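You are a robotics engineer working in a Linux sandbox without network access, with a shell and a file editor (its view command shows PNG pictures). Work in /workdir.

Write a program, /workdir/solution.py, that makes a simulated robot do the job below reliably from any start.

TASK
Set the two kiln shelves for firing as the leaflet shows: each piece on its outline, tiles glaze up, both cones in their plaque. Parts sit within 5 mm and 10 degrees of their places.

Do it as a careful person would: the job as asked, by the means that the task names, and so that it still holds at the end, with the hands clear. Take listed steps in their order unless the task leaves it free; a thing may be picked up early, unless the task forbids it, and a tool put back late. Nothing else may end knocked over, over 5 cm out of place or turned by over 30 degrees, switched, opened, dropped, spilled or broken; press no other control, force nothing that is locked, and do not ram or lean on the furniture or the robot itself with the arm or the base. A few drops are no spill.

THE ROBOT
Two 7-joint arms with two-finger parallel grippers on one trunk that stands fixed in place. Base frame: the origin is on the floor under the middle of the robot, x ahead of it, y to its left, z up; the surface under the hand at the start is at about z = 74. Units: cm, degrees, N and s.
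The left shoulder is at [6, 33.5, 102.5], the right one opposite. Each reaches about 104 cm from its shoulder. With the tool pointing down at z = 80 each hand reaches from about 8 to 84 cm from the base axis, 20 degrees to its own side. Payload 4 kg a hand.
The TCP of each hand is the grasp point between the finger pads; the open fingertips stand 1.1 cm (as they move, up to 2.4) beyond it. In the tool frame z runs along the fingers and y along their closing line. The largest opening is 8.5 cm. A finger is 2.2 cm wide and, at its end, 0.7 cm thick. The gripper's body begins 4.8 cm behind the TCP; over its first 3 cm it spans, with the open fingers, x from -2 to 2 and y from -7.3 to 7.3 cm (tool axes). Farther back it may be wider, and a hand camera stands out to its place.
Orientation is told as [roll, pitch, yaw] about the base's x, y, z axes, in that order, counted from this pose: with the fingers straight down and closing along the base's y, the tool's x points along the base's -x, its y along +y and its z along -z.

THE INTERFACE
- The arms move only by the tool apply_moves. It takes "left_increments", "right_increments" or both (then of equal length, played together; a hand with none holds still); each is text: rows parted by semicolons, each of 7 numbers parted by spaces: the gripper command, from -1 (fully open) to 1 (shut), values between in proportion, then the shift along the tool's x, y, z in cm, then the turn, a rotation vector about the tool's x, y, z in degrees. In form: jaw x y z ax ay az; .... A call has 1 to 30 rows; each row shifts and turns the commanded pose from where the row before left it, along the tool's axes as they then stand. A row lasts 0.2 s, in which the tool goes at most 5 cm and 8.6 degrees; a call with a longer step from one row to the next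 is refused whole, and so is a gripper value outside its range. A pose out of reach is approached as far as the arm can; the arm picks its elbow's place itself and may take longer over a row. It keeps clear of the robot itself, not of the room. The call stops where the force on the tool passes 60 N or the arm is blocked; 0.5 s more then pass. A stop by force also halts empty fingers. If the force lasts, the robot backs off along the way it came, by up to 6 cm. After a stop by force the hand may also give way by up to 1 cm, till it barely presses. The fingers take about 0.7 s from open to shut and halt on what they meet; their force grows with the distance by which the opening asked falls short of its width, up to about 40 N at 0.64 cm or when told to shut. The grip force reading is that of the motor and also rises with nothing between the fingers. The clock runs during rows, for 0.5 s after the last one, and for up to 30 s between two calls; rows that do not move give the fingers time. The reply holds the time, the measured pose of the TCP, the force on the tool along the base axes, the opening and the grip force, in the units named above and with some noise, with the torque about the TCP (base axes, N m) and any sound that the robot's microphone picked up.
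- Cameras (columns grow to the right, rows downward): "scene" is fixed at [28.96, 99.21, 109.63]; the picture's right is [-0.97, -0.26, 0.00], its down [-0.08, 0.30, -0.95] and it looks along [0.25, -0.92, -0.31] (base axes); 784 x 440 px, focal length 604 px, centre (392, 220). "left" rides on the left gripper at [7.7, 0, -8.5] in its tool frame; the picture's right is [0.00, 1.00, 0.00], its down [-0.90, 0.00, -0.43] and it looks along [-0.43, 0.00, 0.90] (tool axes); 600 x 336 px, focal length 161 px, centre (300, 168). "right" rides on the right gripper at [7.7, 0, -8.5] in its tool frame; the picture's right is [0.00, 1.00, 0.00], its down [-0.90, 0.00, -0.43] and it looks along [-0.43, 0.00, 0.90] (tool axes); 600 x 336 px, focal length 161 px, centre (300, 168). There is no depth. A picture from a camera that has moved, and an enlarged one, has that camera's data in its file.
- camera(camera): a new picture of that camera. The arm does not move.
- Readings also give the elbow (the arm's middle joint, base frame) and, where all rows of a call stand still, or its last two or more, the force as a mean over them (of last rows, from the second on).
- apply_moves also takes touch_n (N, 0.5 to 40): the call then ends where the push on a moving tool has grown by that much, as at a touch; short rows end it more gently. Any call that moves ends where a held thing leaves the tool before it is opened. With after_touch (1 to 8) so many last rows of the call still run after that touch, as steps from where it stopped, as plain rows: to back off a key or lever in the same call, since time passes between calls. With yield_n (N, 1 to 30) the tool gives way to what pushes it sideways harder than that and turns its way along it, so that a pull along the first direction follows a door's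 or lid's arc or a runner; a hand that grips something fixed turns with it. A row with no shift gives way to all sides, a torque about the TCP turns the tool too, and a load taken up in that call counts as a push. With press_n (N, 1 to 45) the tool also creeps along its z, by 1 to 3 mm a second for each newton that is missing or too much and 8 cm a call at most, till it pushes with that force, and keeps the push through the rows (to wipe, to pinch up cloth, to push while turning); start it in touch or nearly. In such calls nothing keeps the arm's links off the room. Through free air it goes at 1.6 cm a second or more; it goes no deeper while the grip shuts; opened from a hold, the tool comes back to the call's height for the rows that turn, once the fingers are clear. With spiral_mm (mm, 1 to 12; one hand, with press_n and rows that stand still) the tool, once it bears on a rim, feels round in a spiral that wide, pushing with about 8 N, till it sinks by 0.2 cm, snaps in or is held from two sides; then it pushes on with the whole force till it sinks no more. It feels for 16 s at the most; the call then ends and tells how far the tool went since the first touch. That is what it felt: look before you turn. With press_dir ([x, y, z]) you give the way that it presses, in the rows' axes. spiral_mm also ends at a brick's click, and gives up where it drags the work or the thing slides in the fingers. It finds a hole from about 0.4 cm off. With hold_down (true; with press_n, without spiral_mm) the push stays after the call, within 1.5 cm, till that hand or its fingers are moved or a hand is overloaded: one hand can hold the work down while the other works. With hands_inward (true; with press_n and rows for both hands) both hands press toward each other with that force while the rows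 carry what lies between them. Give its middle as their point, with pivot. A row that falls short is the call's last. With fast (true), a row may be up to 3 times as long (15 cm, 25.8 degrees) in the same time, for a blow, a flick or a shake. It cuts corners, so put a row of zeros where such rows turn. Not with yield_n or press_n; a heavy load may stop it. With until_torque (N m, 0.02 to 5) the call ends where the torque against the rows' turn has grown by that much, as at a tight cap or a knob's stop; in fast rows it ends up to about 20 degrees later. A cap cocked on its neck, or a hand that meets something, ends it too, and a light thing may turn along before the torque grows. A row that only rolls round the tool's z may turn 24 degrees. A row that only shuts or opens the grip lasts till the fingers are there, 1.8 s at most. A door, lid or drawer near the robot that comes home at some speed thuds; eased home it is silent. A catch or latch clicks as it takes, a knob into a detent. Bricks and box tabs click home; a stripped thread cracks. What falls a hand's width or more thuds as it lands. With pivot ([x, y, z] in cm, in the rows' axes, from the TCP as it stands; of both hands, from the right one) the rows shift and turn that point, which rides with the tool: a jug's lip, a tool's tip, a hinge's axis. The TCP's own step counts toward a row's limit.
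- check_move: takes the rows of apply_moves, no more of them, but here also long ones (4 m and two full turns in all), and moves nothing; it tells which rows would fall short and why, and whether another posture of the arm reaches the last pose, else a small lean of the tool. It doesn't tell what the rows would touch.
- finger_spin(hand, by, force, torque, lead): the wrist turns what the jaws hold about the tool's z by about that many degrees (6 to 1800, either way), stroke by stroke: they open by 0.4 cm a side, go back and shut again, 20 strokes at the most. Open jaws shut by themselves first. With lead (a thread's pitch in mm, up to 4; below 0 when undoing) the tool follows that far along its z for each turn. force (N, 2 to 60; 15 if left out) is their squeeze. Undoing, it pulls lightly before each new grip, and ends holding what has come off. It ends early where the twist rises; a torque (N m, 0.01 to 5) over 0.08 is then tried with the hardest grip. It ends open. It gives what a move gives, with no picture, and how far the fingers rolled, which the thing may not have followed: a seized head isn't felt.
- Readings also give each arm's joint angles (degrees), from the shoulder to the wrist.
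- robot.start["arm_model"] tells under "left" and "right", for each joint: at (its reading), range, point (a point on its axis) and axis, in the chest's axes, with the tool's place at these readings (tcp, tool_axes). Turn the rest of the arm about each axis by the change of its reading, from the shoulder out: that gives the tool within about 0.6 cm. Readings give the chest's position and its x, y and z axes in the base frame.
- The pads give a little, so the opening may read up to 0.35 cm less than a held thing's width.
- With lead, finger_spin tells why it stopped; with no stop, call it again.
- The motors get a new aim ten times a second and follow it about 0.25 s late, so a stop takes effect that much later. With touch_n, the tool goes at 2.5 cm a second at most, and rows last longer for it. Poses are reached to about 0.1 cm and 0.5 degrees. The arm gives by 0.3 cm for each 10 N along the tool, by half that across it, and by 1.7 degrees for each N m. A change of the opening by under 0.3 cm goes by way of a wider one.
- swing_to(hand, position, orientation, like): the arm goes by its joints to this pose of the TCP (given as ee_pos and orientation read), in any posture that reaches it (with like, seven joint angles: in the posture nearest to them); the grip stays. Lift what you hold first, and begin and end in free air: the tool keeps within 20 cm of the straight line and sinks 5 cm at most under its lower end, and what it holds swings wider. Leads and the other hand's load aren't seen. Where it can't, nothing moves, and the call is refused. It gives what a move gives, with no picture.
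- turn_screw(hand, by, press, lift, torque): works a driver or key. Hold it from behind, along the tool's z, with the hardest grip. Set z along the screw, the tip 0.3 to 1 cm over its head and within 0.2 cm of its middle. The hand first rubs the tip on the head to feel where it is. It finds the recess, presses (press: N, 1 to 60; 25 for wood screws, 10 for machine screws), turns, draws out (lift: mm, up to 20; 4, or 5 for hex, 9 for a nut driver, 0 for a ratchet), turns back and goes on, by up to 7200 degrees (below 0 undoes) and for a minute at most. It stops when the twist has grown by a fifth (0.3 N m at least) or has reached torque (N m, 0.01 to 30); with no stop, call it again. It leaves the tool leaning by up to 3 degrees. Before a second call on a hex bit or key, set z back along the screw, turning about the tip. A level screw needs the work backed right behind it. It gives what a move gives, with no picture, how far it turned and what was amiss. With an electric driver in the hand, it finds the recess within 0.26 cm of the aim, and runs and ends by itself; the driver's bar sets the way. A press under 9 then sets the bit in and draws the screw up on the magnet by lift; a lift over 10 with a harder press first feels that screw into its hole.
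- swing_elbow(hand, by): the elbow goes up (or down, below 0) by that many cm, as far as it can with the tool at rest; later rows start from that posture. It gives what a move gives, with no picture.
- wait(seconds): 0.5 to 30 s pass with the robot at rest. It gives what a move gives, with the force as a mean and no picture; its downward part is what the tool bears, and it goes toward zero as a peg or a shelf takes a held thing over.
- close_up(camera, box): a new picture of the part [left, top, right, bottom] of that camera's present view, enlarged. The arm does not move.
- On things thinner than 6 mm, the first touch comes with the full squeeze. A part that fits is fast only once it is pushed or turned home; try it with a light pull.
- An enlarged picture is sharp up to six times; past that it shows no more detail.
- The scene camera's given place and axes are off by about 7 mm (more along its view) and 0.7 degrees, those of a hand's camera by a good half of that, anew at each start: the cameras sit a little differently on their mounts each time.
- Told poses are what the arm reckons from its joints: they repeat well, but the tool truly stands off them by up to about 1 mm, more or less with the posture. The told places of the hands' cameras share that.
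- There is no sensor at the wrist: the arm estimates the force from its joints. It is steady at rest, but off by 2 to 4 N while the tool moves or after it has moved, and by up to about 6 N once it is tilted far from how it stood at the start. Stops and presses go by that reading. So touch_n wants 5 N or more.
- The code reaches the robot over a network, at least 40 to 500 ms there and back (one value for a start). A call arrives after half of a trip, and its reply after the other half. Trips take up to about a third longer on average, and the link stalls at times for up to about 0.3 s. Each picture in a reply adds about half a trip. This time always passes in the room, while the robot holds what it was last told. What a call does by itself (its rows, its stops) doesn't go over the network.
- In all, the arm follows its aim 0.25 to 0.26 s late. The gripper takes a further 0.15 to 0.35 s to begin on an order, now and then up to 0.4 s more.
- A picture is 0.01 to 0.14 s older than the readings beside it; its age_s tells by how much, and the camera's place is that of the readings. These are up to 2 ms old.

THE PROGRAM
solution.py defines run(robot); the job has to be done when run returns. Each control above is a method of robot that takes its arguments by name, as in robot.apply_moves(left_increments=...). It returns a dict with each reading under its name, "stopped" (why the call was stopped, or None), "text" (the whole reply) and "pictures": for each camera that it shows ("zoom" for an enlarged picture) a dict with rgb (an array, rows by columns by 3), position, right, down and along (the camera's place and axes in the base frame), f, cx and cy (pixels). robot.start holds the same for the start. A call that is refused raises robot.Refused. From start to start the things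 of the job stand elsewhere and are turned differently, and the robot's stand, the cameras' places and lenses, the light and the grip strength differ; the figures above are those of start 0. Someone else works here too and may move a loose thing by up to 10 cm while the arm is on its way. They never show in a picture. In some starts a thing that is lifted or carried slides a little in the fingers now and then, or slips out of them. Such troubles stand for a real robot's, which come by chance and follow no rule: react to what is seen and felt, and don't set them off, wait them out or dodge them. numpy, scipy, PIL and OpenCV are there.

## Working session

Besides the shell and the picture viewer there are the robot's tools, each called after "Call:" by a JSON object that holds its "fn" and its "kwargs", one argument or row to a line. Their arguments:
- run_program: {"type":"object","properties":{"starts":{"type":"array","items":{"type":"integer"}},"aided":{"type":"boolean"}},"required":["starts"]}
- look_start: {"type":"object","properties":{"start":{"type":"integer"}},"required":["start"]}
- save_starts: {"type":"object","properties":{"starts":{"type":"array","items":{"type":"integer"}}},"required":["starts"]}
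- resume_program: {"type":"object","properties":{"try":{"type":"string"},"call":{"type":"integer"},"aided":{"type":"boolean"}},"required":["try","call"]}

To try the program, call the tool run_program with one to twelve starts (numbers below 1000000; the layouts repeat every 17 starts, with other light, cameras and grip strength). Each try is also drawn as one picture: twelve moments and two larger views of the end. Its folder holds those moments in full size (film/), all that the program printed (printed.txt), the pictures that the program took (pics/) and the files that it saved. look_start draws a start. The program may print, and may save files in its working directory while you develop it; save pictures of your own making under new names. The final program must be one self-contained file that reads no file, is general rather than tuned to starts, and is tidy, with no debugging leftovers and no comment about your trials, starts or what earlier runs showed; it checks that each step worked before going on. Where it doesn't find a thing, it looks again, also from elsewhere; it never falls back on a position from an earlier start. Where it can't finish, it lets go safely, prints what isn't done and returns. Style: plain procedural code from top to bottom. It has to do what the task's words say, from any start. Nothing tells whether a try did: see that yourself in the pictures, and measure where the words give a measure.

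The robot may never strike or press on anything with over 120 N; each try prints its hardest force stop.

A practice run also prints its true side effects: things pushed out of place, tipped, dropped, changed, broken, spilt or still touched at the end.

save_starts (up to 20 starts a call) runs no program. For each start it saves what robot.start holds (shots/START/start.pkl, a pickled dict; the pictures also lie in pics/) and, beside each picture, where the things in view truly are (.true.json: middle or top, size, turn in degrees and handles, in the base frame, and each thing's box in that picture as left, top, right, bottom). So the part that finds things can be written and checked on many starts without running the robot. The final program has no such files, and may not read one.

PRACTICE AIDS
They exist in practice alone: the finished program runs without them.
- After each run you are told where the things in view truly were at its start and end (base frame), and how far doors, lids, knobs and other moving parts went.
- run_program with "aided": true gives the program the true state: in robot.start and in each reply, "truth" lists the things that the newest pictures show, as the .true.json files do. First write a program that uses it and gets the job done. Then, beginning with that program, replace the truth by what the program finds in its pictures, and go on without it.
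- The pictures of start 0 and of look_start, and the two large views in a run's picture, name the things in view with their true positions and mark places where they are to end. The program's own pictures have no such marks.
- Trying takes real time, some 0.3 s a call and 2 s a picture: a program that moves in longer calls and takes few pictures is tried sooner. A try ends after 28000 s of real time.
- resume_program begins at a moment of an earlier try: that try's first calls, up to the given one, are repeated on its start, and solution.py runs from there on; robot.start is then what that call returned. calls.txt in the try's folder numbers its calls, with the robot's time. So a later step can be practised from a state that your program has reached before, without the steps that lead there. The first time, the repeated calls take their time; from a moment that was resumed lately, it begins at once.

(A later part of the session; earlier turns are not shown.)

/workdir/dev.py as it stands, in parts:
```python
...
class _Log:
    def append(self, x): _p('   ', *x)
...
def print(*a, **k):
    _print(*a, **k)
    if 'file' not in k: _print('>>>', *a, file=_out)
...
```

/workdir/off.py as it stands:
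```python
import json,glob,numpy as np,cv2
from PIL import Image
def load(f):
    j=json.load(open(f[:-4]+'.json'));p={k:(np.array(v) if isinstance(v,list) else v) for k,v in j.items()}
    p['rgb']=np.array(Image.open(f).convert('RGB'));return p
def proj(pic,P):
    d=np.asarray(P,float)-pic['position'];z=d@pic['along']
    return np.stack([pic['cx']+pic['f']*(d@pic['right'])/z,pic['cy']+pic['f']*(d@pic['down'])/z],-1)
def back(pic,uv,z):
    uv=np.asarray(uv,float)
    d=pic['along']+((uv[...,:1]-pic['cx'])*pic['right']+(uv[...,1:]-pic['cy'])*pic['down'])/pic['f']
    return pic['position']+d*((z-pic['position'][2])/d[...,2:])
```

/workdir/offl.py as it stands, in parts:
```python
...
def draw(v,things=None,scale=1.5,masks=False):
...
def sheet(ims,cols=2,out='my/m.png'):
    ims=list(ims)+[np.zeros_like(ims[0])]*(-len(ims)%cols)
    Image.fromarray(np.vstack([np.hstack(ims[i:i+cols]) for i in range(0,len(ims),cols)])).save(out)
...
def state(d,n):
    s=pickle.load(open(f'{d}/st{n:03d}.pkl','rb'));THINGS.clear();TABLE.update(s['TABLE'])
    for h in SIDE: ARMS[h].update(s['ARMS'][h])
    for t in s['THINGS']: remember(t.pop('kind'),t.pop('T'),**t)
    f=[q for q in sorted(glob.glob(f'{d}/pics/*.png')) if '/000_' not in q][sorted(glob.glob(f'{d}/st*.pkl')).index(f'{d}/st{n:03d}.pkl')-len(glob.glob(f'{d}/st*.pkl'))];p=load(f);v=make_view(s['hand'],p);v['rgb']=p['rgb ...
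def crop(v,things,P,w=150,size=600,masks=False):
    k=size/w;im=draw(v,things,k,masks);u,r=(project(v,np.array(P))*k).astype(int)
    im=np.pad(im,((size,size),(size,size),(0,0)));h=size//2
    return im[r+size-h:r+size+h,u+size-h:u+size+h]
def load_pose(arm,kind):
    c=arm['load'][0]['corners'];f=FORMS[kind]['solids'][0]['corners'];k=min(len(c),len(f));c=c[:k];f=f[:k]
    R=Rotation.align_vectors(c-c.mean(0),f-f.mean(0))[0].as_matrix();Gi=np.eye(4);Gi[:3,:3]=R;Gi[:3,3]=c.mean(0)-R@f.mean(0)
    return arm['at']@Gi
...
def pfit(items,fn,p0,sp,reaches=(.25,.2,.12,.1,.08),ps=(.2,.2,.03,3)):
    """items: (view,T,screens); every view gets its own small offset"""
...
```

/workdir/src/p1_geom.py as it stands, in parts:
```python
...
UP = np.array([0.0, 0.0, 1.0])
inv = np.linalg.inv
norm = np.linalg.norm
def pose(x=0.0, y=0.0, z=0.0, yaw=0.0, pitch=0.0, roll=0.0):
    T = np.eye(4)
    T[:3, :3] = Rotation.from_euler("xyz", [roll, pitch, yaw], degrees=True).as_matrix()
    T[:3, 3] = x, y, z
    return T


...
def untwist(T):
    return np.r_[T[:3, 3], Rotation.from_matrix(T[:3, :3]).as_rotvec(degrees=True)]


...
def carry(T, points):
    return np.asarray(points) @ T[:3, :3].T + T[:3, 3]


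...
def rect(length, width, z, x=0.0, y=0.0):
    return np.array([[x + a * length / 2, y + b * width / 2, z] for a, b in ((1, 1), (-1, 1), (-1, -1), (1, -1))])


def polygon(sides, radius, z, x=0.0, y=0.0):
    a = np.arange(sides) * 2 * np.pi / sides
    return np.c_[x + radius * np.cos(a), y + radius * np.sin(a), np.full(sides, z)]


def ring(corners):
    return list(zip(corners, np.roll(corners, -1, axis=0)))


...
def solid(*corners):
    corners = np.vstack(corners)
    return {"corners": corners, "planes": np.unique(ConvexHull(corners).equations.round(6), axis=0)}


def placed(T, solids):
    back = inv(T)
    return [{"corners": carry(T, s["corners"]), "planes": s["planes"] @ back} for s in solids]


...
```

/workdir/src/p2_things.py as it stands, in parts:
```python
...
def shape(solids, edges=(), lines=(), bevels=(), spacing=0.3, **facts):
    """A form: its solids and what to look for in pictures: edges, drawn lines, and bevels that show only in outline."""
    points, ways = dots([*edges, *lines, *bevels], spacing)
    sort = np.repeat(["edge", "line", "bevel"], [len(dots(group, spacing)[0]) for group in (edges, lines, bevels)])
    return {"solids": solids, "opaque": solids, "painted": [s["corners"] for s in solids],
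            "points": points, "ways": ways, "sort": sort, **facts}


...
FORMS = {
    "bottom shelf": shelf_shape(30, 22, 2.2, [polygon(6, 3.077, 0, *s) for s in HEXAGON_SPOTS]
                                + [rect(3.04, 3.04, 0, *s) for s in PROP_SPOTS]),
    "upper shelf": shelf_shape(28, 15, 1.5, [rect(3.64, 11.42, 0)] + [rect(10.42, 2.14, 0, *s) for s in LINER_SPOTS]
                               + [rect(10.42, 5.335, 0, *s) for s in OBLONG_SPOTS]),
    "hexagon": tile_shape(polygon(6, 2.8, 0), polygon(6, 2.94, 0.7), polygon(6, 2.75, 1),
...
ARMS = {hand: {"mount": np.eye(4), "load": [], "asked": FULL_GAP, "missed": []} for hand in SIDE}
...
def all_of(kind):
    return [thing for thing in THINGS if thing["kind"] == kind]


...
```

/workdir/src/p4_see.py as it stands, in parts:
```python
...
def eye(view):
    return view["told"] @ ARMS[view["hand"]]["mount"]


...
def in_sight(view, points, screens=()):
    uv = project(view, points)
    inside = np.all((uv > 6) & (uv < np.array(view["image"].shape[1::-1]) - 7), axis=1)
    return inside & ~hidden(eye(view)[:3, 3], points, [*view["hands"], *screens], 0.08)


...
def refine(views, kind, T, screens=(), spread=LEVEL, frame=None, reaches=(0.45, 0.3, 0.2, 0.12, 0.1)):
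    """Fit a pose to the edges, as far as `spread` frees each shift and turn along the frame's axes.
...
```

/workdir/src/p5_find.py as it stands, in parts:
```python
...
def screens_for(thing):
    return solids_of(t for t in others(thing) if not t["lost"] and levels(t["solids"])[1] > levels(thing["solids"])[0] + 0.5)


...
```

View /workdir/my/m.png

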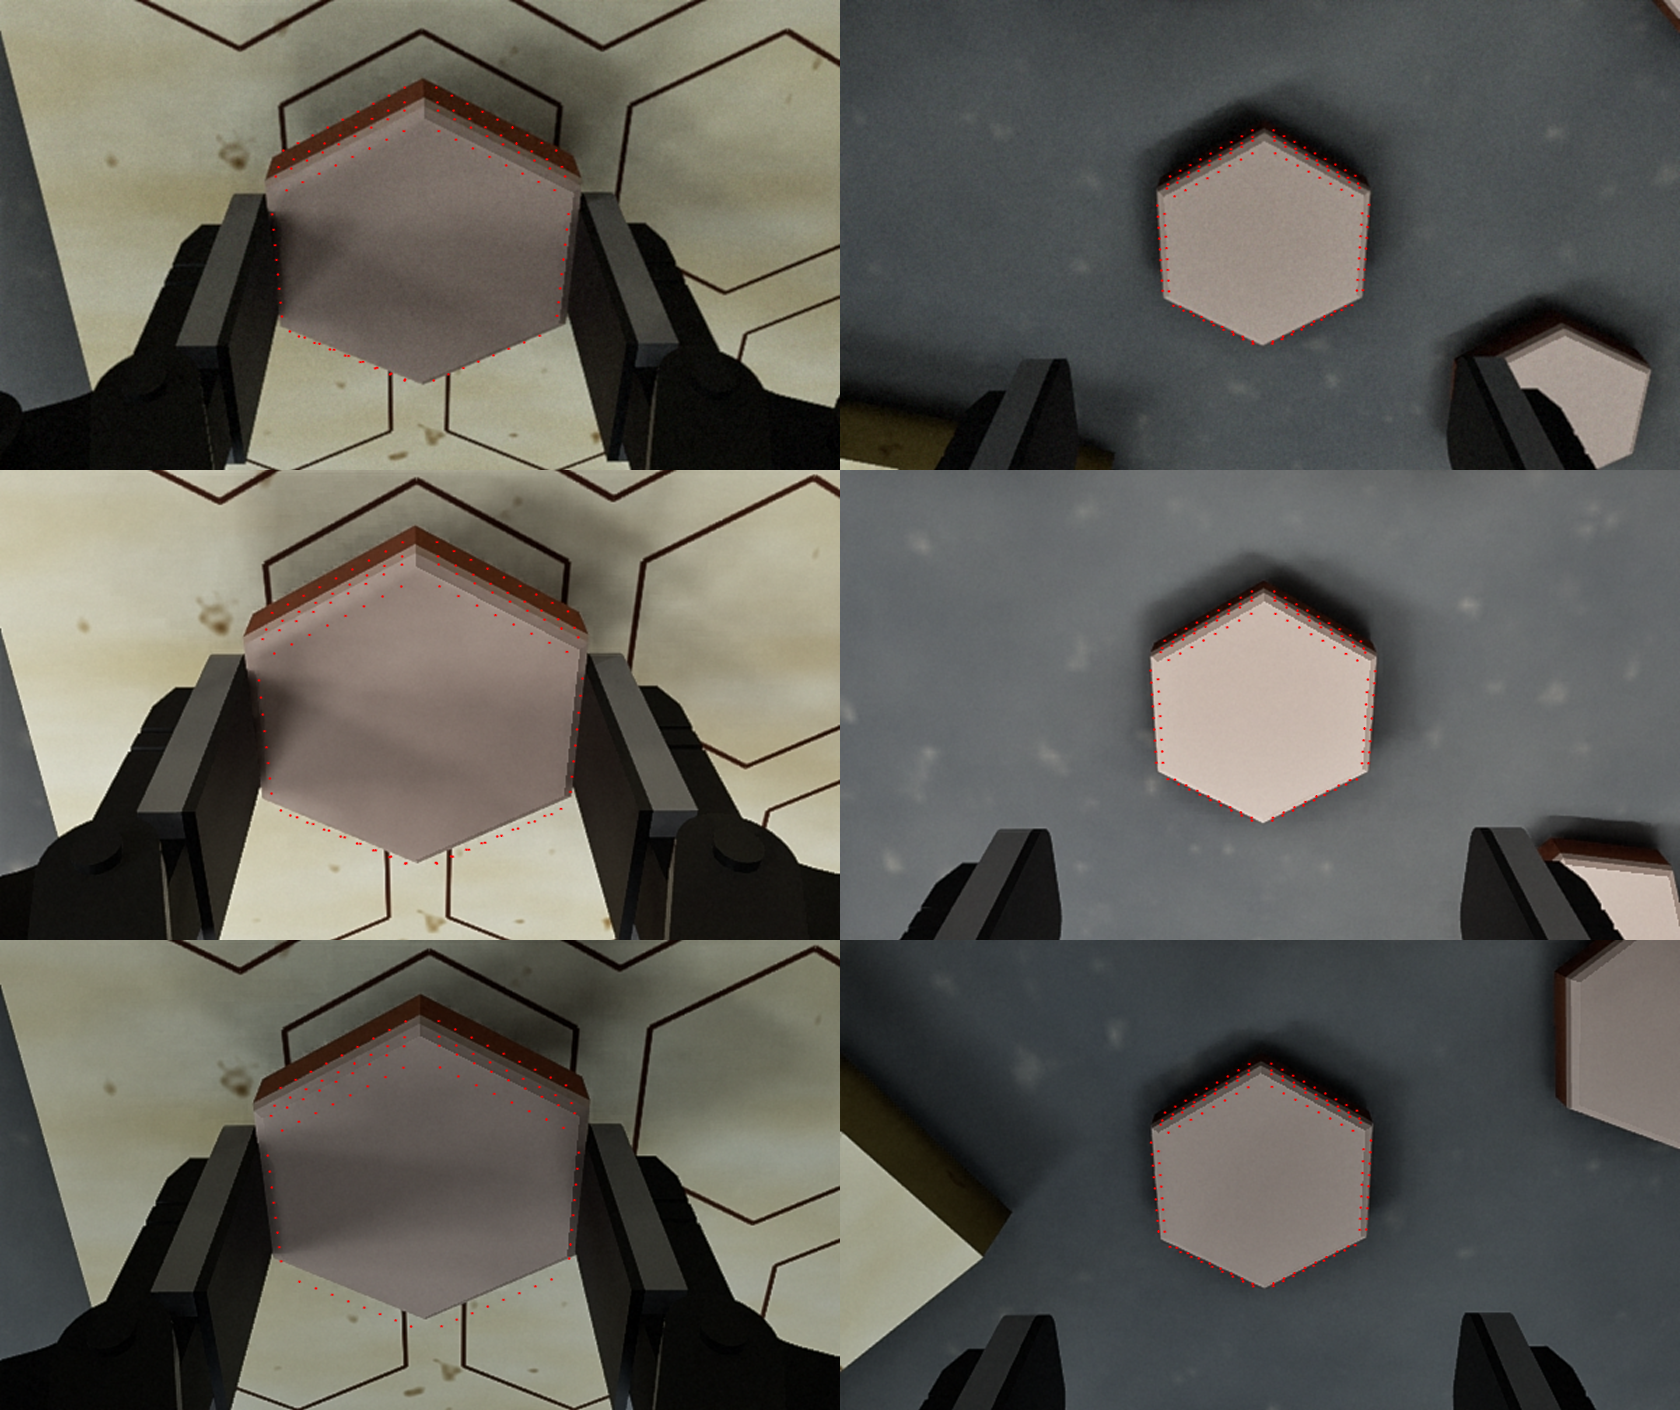

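```bash
cd /workdir && cat > t8.py <<'E'
from offl import *
def hexa(rf,r1,h1,h2,rt,h3):
    foot,rim,sh,top=polygon(6,rf,0),polygon(6,r1,h1),polygon(6,r1,h2),polygon(6,rt,h3)
    return shape([solid(foot,rim,sh,top)],ring(foot)+ring(rim)+ring(sh)+ring(top))
def zoomcrop(v,things,P,w=330,size=800): return crop(v,things,P,w,size)
p0=(2.94,2.94,.65,.88,2.8,1.03)
FORMS['x']=hexa(*p0)
ims=[]
for d,n,dx in (('runs/016_start1',45,.15),('runs/016_start3',44,.25),('runs/016_start12',43,.4)):
    v=state(d,n);arm=ARMS[v['hand']];T0=load_pose(arm,'hexagon');tips=arm['at']@pose(z=2)
    v['image']=cv2.GaussianBlur(v['rgb'].astype(np.float32),(0,0),.6)
    for sp in ((1,.3,1,0,0,3),(1,.3,1,3,10,3)):
        S=tips@pose(dx,0,0)@inv(tips)@T0
        T,sh=refine([v],'x',S,spread=sp,frame=tips,reaches=(.12,.1,.08,.06,.06))
        print(d,n,round(sh,2),untwist(inv(tips)@T@inv(T0)@tips).round(2))
        ims.append(zoomcrop(v,[{'kind':'x','T':T}],T[:3,3]+UP*.7,280,700))
sheet(ims[::2]+ims[1::2],3)
E
python3 t8.py
```

```text
runs/016_start1 45 0.85 [-0.    0.    0.1  -0.    0.    0.07]
runs/016_start1 45 0.86 [-0.18  0.06  0.37 -0.03 -4.01 -0.15]
runs/016_start3 44 0.76 [ 0.12 -0.01  0.13 -0.    0.   -0.02]
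runs/016_start3 44 0.84 [-0.01 -0.05  0.3   0.33 -3.01 -0.33]
runs/016_start12 43 0.99 [ 0.2  -0.04  0.17 -0.    0.    0.2 ]
runs/016_start12 43 0.92 [ 0.23 -0.05  0.15 -1.17 -0.15 -0.3 ]
```

View /workdir/my/m.png

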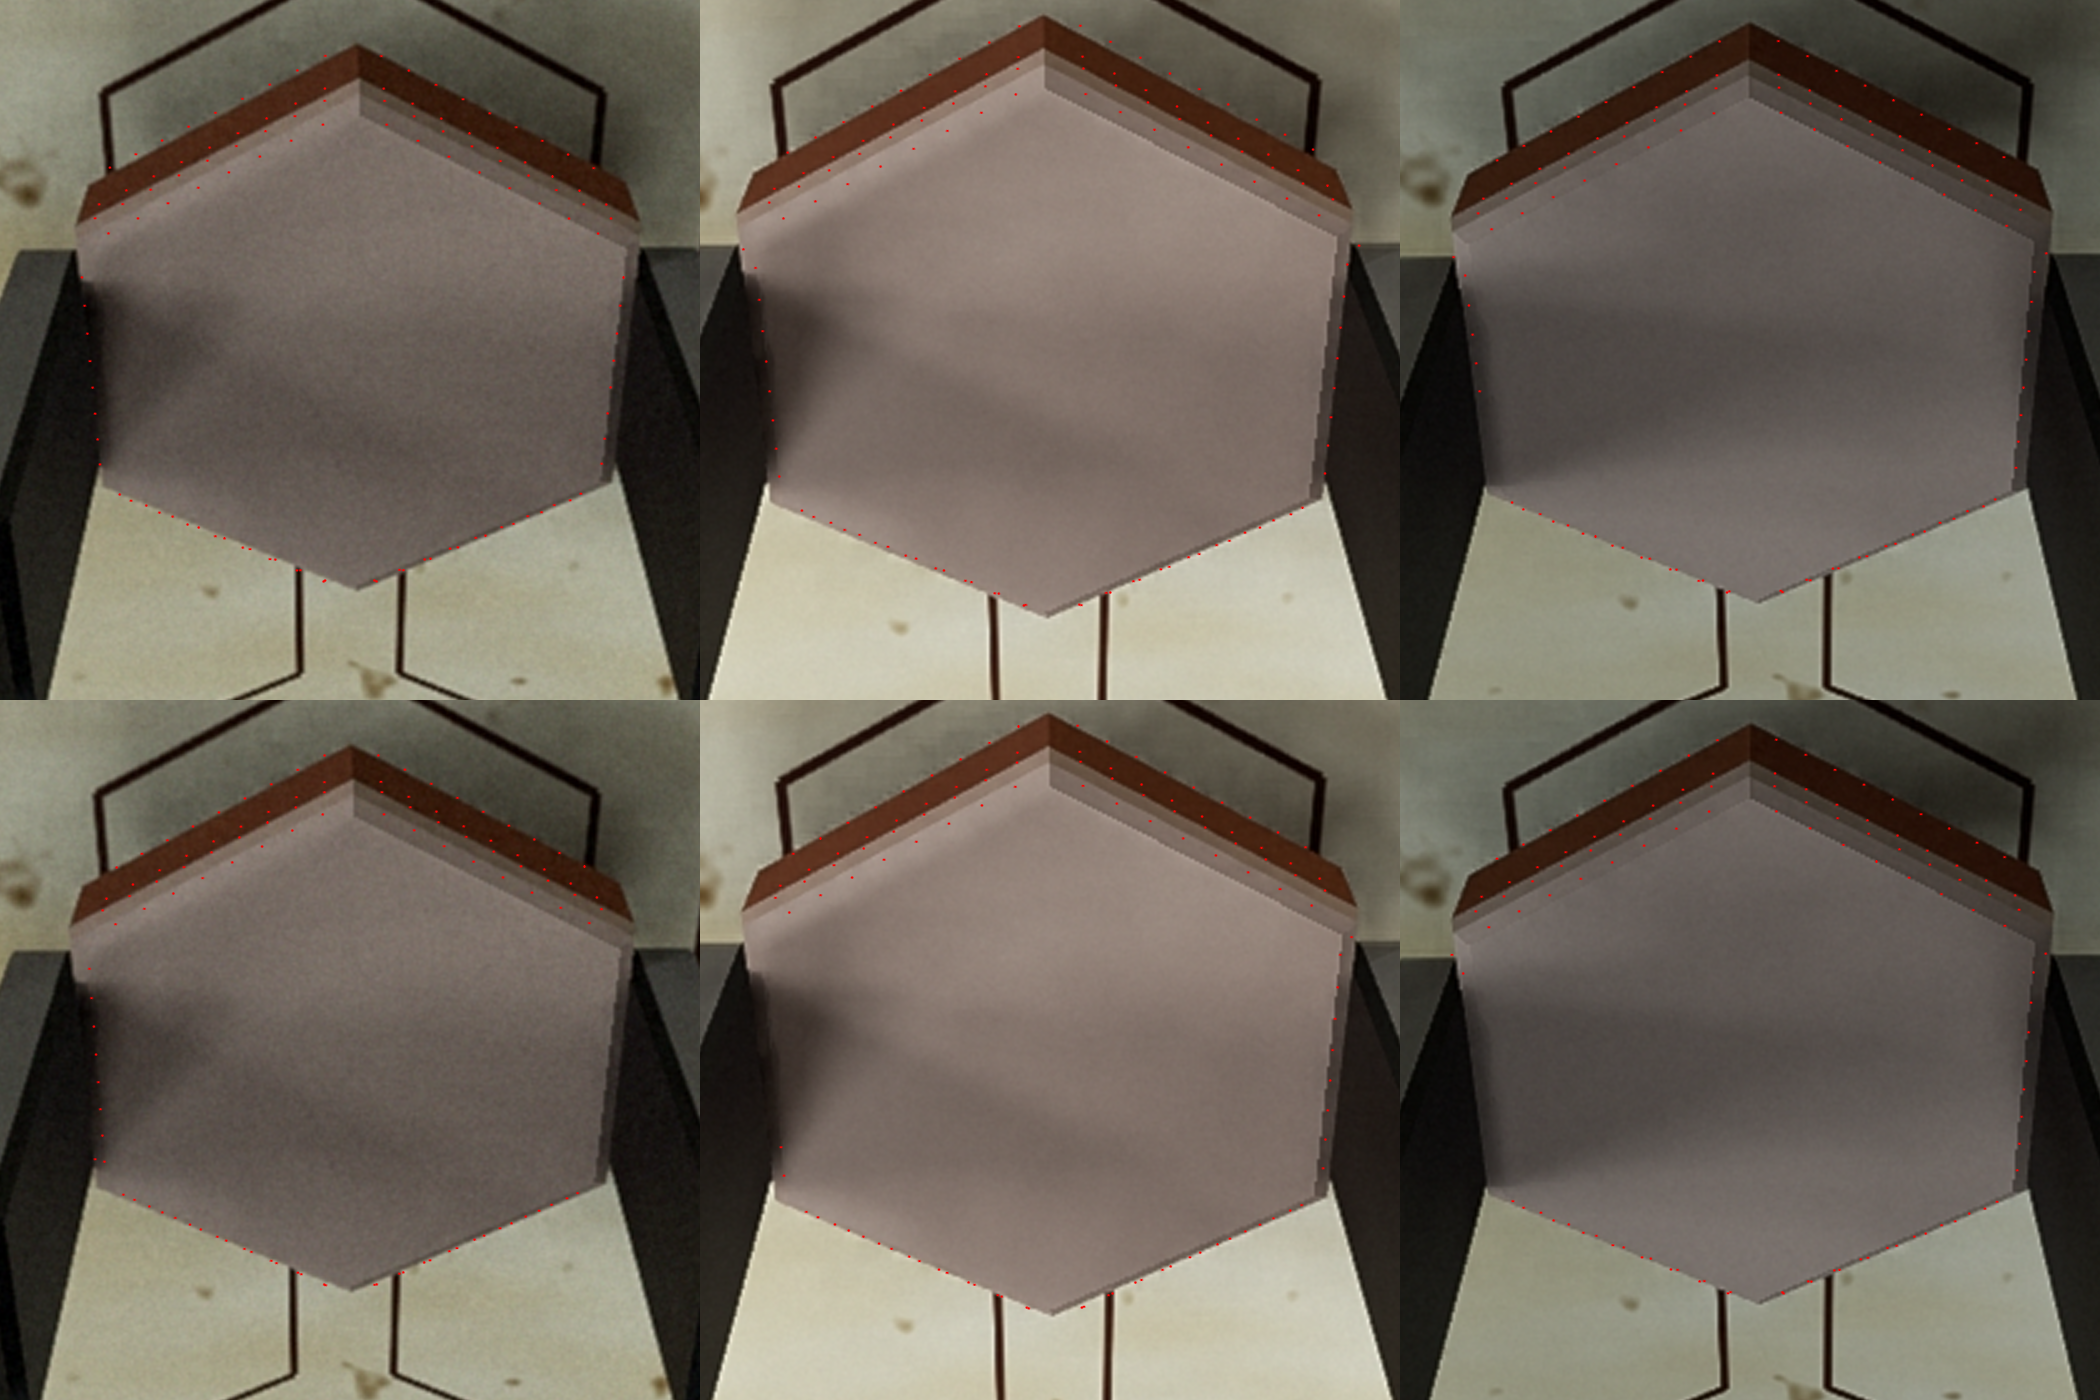

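```bash
cd /workdir && ls runs && cat > t8.py <<'E'
from offl import *
def hexa(rf,r1,h1,h2,rt,h3):
    foot,rim,sh,top=polygon(6,rf,0),polygon(6,r1,h1),polygon(6,r1,h2),polygon(6,rt,h3)
    return shape([solid(foot,rim,sh,top)],ring(foot)+ring(rim)+ring(sh)+ring(top))
p0=(2.92,2.94,.65,.88,2.8,1.03)
FORMS['x']=hexa(*p0)
for d,n0,dx in (('runs/016_start1',45,.05),('runs/016_start3',44,.15),('runs/016_start12',43,.25)):
    items=[]
    v=state(d,n0);arm=ARMS[v['hand']];T0=load_pose(arm,'hexagon');tips=arm['at']@pose(z=2)
    v['image']=cv2.GaussianBlur(v['rgb'].astype(np.float32),(0,0),.6)
    items.append((v,tips@pose(dx,0,.12)@inv(tips)@T0,[]))
    L=open(d+'/log.txt').read().split('\n');ns=[int(a.split()[0]) for a,b in zip(L,L[1:]) if 'measure hexagon' in b and 'close_up right' in a][:60:10]
    for n in ns:
        v=state(d,n);v['image']=cv2.GaussianBlur(v['rgb'].astype(np.float32),(0,0),.6)
        for h in all_of('hexagon'):
            if in_sight(v,carry(h['T'],FORMS['x']['points'])).mean()>.9 and h['seat'] is None: items.append((v,h['T'],screens_for(h)))
    pfit(items,hexa,p0,(.1,.001,.1,.1,.1,.001),reaches=(.1,.08,.06,.05,.05),ps=(.2,.2,.2,3))
E
python3 t8.py; grep -n -B1 -E 'in hand (liner|oblong|plaque|prop|cone)' runs/015*/log.txt runs/013*/log.txt | cut -c1-140 | head -60
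```

```text
002_start0
003_start0
004_start0
005_start0
006_start0
007_start0
008_start0
009_start0
011_start1
011_start2
012_start0
013_start0
014_start0
015_start0
016_start1
016_start12
016_start3
hexa [2.864 2.94  0.824 0.854 2.84  1.03 ] med 0.018 
 [[-0.05, -0.03, 0.02, 0.3], [-0.01, -0.01, -0.16, -0.02], [-0.01, 0.05, -0.0, 0.05], [0.0, 0.02, -0.03, -0.28], [-0.03, 0.0, -0.0, -0.15], [-0.08, 0.03, -0.02, 0.03], [0.06, -0.02, 0.01, -0.96], [-0.03, 0.01, 0.01, -0.03], [-0.11, 0.03, -0.17, -0.7], [0.1, -0.06, 0.05, 1.13], [0.03, -0.02, -0.04, -0.43], [0.06, -0.09, 0.08, -0.24], [0.01, -0.05, 0.03, -1.67]]
hexa [2.856 2.94  0.708 0.852 2.825 1.03 ] med 0.012 
 [[0.02, 0.05, 0.03, 0.01], [-0.02, -0.02, -0.18, 0.23]]
hexa [2.862 2.94  0.747 0.837 2.816 1.03 ] med 0.014 
 [[0.07, -0.08, 0.08, 0.01], [-0.01, -0.03, -0.13, -0.02], [-0.04, -0.03, -0.09, -0.43], [0.01, -0.01, -0.03, -0.07]]
runs/015_start0/log.txt-14-8 close_up left   
runs/015_start0/log.txt:15:    in hand plaque [-0.16 -0.13  0.04 -0.01  0.24  0.07] 0.91
--
runs/015_start0/log.txt-46-22 close_up right   
runs/015_start0/log.txt:47:    in hand plaque [ 0.08  0.04 -0.04  0.   -0.04 -0.12] 0.96
--
runs/015_start0/log.txt-84-36 close_up left   
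runs/015_start0/log.txt:85:    in hand liner [ 0.01 -0.12  0.   -0.01 -0.02  0.34] 0.9
--
runs/015_start0/log.txt-109-49 close_up left   
runs/015_start0/log.txt:110:    in hand oblong [-0.09 -0.13 -0.01  0.01  0.11 -0.09] 0.97
--
runs/015_start0/log.txt-138-64 close_up left   
runs/015_start0/log.txt:139:    in hand oblong [ 0.07 -0.05  0.01  0.03  0.   -1.01] 0.85
--
runs/015_start0/log.txt-167-77 close_up left   
runs/015_start0/log.txt:168:    in hand cone [-0.11 -0.13  0.02  0.01 -0.2   0.48] 0.95
--
runs/015_start0/log.txt-208-100 close_up left   
runs/015_start0/log.txt:209:    in hand liner [ 0.07 -0.11 -0.    0.01  0.    0.11] 0.87
--
runs/013_start0/log.txt-303-147 camera right   
runs/013_start0/log.txt:304:    in hand prop [0.04 0.03 0.   0.11 0.05 0.  ] 0.99
--
runs/013_start0/log.txt-328-160 camera left   
runs/013_start0/log.txt:329:    in hand prop [-0.02 -0.09  0.02 -0.11  0.17 -1.19] 0.88
--
runs/013_start0/log.txt-347-170 camera left   
runs/013_start0/log.txt:348:    in hand prop [-0.06 -0.13  0.01  0.05 -0.06 -0.27] 0.88
--
runs/013_start0/log.txt-368-181 camera right   
runs/013_start0/log.txt:369:    in hand prop [-0.06  0.03  0.    0.24  0.09 -0.49] 0.93
--
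runs/013_start0/log.txt-450-226 camera left   
runs/013_start0/log.txt:451:    in hand plaque [-0.31 -0.13  0.07 -0.07 -0.14  0.01] 0.89
--
runs/013_start0/log.txt-479-239 camera right   
runs/013_start0/log.txt:480:    in hand plaque [ 0.1   0.04 -0.07 -0.   -0.33 -0.07] 0.92
--
runs/013_start0/log.txt-510-250 camera left   
runs/013_start0/log.txt:511:    in hand liner [ 0.39 -0.11  0.21  0.19 -6.86 -0.18] 0.84
--
runs/013_start0/log.txt-514-252 camera left   
runs/013_start0/log.txt:515:    in hand liner [ 0.04 -0.   -0.01  0.01 -0.03 -0.22] 0.83
```

```bash
cd /workdir && cat > t8.py <<'E'
from offl import *
def hexa(rf,r1,h1,rt,h3):
    foot,rim,sh,top=polygon(6,rf,0),polygon(6,r1,h1),polygon(6,2.94,.88),polygon(6,rt,h3)
    return shape([solid(foot,rim,sh,top)],ring(foot)+ring(rim))
p0=(2.9,2.94,.65,2.82,1.03)
FORMS['x']=hexa(*p0)
ims=[]
for d in ('runs/016_start1','runs/016_start3','runs/016_start12'):
    items=[]
    L=open(d+'/log.txt').read().split('\n');ns=[int(a.split()[0]) for a in L if 'close_up' in a][8:]
    best=[]
    for n in ns[::3]:
        v=state(d,n)
        for h in all_of('hexagon'):
            w=h['T'][:3,3]-eye(v)[:3,3]
            if in_sight(v,carry(h['T'],FORMS['x']['points']),screens_for(h)+placed(ARMS[v['hand']]['at'],ARMS[v['hand']]['load'])).mean()>.9 and not h['lost']: best.append((np.degrees(np.arctan2(norm(w[:2]),-w[2])),n,h['T'],round(norm(w)),v['f']))
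    best.sort(key=lambda b:-b[0]);print(d,[(round(b[0]),b[1],b[3],b[4]) for b in best[:6]])
    for b in best[:2]:
        v=state(d,b[1]);ims.append(crop(v,[{'kind':'x','T':b[2]}],b[2][:3,3],v['f']*8/b[3],600))
sheet(ims,3)
E
python3 t8.py
```

```text
runs/016_start1 [(69, 679, 42, 161.3), (69, 707, 42, 161.3), (69, 693, 42, 161.3), (69, 260, 41, 161.3), (69, 367, 41, 161.3), (69, 246, 41, 161.3)]
runs/016_start3 [(58, 106, 64, 161.3), (54, 140, 24, 161.3), (54, 119, 24, 161.3), (51, 140, 23, 161.3), (51, 92, 22, 161.3), (51, 119, 22, 161.3)]
runs/016_start12 [(25, 82, 19, 536.5), (25, 39, 19, 536.5), (21, 53, 19, 536.5)]
```

View /workdir/my/m.png

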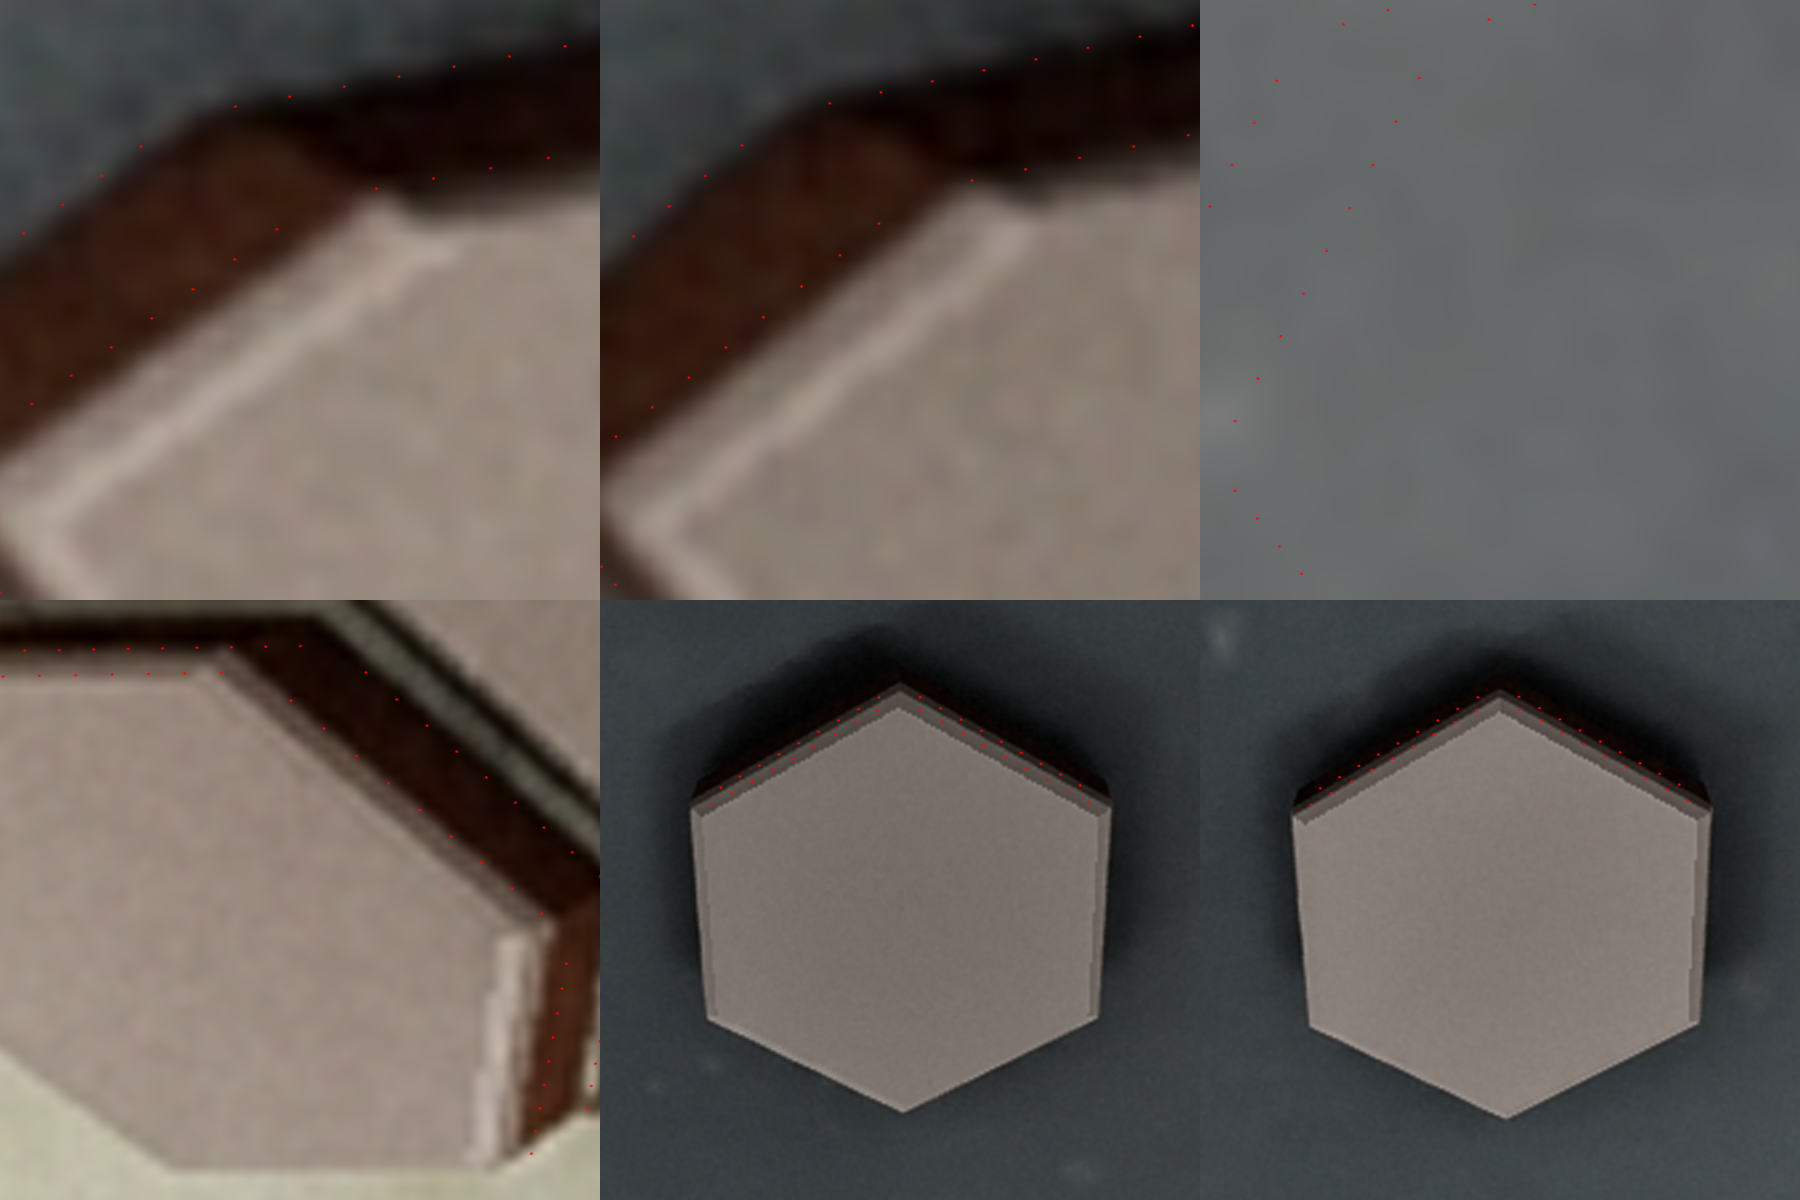

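```bash
cd /workdir && cat > t8.py <<'E'
from offl import *
def mk(foot,rim,sh,top): return shape([solid(foot,rim,sh,top)],ring(foot)+ring(rim),bevels=ring(top)+ring(sh))
def hexa(rf,r1,h1,rt): return mk(polygon(6,rf,0),polygon(6,r1,h1),polygon(6,r1+.001,.88),polygon(6,rt,1.03))
p0=(2.88,2.94,.7,2.82)
FORMS['x']=hexa(*p0)
for d,n0,dx in (('runs/016_start1',45,.05),('runs/016_start3',44,.15),('runs/016_start12',43,.25)):
    items=[]
    v=state(d,n0);arm=ARMS[v['hand']];T0=load_pose(arm,'hexagon');tips=arm['at']@pose(z=2)
    items.append((v,tips@pose(dx,0,.12)@inv(tips)@T0,[]))
    L=open(d+'/log.txt').read().split('\n');ns=[int(a.split()[0]) for a in L if 'close_up right' in a or 'camera right' in a][12:80]
    for n in ns[::2]:
        v=state(d,n);load=placed(ARMS['right']['at'],ARMS['right']['load'])
        for h in all_of('hexagon'):
            w=h['T'][:3,3]-eye(v)[:3,3];depth=carry(inv(eye(v)),h['T'][:3,3])[2];ang=np.degrees(np.arctan2(norm(w[:2]),-w[2]))
            if depth/v['f']<.08 and (ang>35 or v['f']>400) and not h['lost'] and in_sight(v,carry(h['T'],FORMS['x']['points']),screens_for(h)+load).mean()>.95:
                T,sh=refine([v],'x',h['T'],screens_for(h))
                if sh>.8 and len(items)<14: items.append((v,T,screens_for(h)));print(round(ang),end=' ')
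    pfit(items,hexa,p0,(.1,.1,.1,.1),reaches=(.1,.08,.06,.05,.05),ps=(.2,.2,.05,3))
E
python3 t8.py
cat > t8.py <<'E'
from offl import *
def mk(foot,rim,sh,top): return shape([solid(foot,rim,sh,top)],ring(foot)+ring(rim),bevels=ring(top)+ring(sh))
def tile(L,W,a=.05,h1=.72,b=.11): return mk(rect(L-2*a,W-2*a,0),rect(L,W,h1),rect(L+.001,W+.001,.88),rect(L-2*b,W-2*b,1.02))
ims=[]
for kind,n,dim in (('liner',36,(10.16,1.9)),('oblong',49,(10.16,5.08)),('oblong',64,(10.16,5.08)),('liner',100,(10.16,1.9))):
    FORMS['x']=tile(*dim)
    v=state('runs/015_start0',n);arm=ARMS[v['hand']];T0=load_pose(arm,kind);tips=arm['at']@pose(z=2)
    T,sh=refine([v],'x',T0,spread=(.4,.15,.2,0,0,3),frame=tips,reaches=(.2,.15,.1,.08,.06))
    print(kind,round(sh,2),untwist(inv(tips)@T@inv(T0)@tips).round(2))
    ims.append(draw(v,[{'kind':'x','T':T}],1.6))
    pfit([(v,T,[])],tile,(*dim,.05,.72,.11),(.02,.02,.05,.1,.05),reaches=(.1,.08,.06,.05,.05),ps=(.2,.2,.2,3))
sheet(ims,2)
E
python3 t8.py
```

```text
hexa [2.901 2.911 0.718 2.816] med 0.002 
 [[-0.07, 0.01, 0.0, 0.44]]
19 hexa [2.891 2.906 0.72  2.808] med 0.007 
 [[-0.03, 0.07, -0.0, 0.04], [-0.0, 0.01, -0.0, -0.19]]
25 18 17 18 17 hexa [2.797 2.911 0.711 2.796] med 0.01 
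 [[0.03, -0.02, 0.01, -0.01], [-0.01, -0.02, -0.02, 0.28], [0.03, 0.0, -0.0, 0.05], [0.06, -0.03, -0.0, -0.19], [0.02, -0.03, -0.0, -0.02], [0.02, -0.03, 0.0, -0.23]]
liner 0.88 [-0.11 -0.05  0.1   0.   -0.   -0.9 ]
tile [10.16   1.899  0.037  0.733  0.111] med 0.012 
 [[0.02, -0.01, -0.02, -0.12]]
oblong 0.87 [-0.02 -0.09 -0.05 -0.    0.    0.04]
tile [10.161  5.078  0.05   0.72   0.114] med 0.006 
 [[0.0, -0.02, -0.0, -0.1]]
oblong 0.9 [ 0.   -0.06  0.21  0.    0.   -0.98]
tile [10.16   5.079  0.05   0.72   0.11 ] med 0.019 
 [[0.01, 0.01, -0.03, 0.03]]
liner 0.93 [-0.   -0.02  0.   -0.   -0.    1.19]
tile [10.16  1.9   0.05  0.72  0.11] med 0.015 
 [[0.0, -0.0, 0.0, 0.02]]
```

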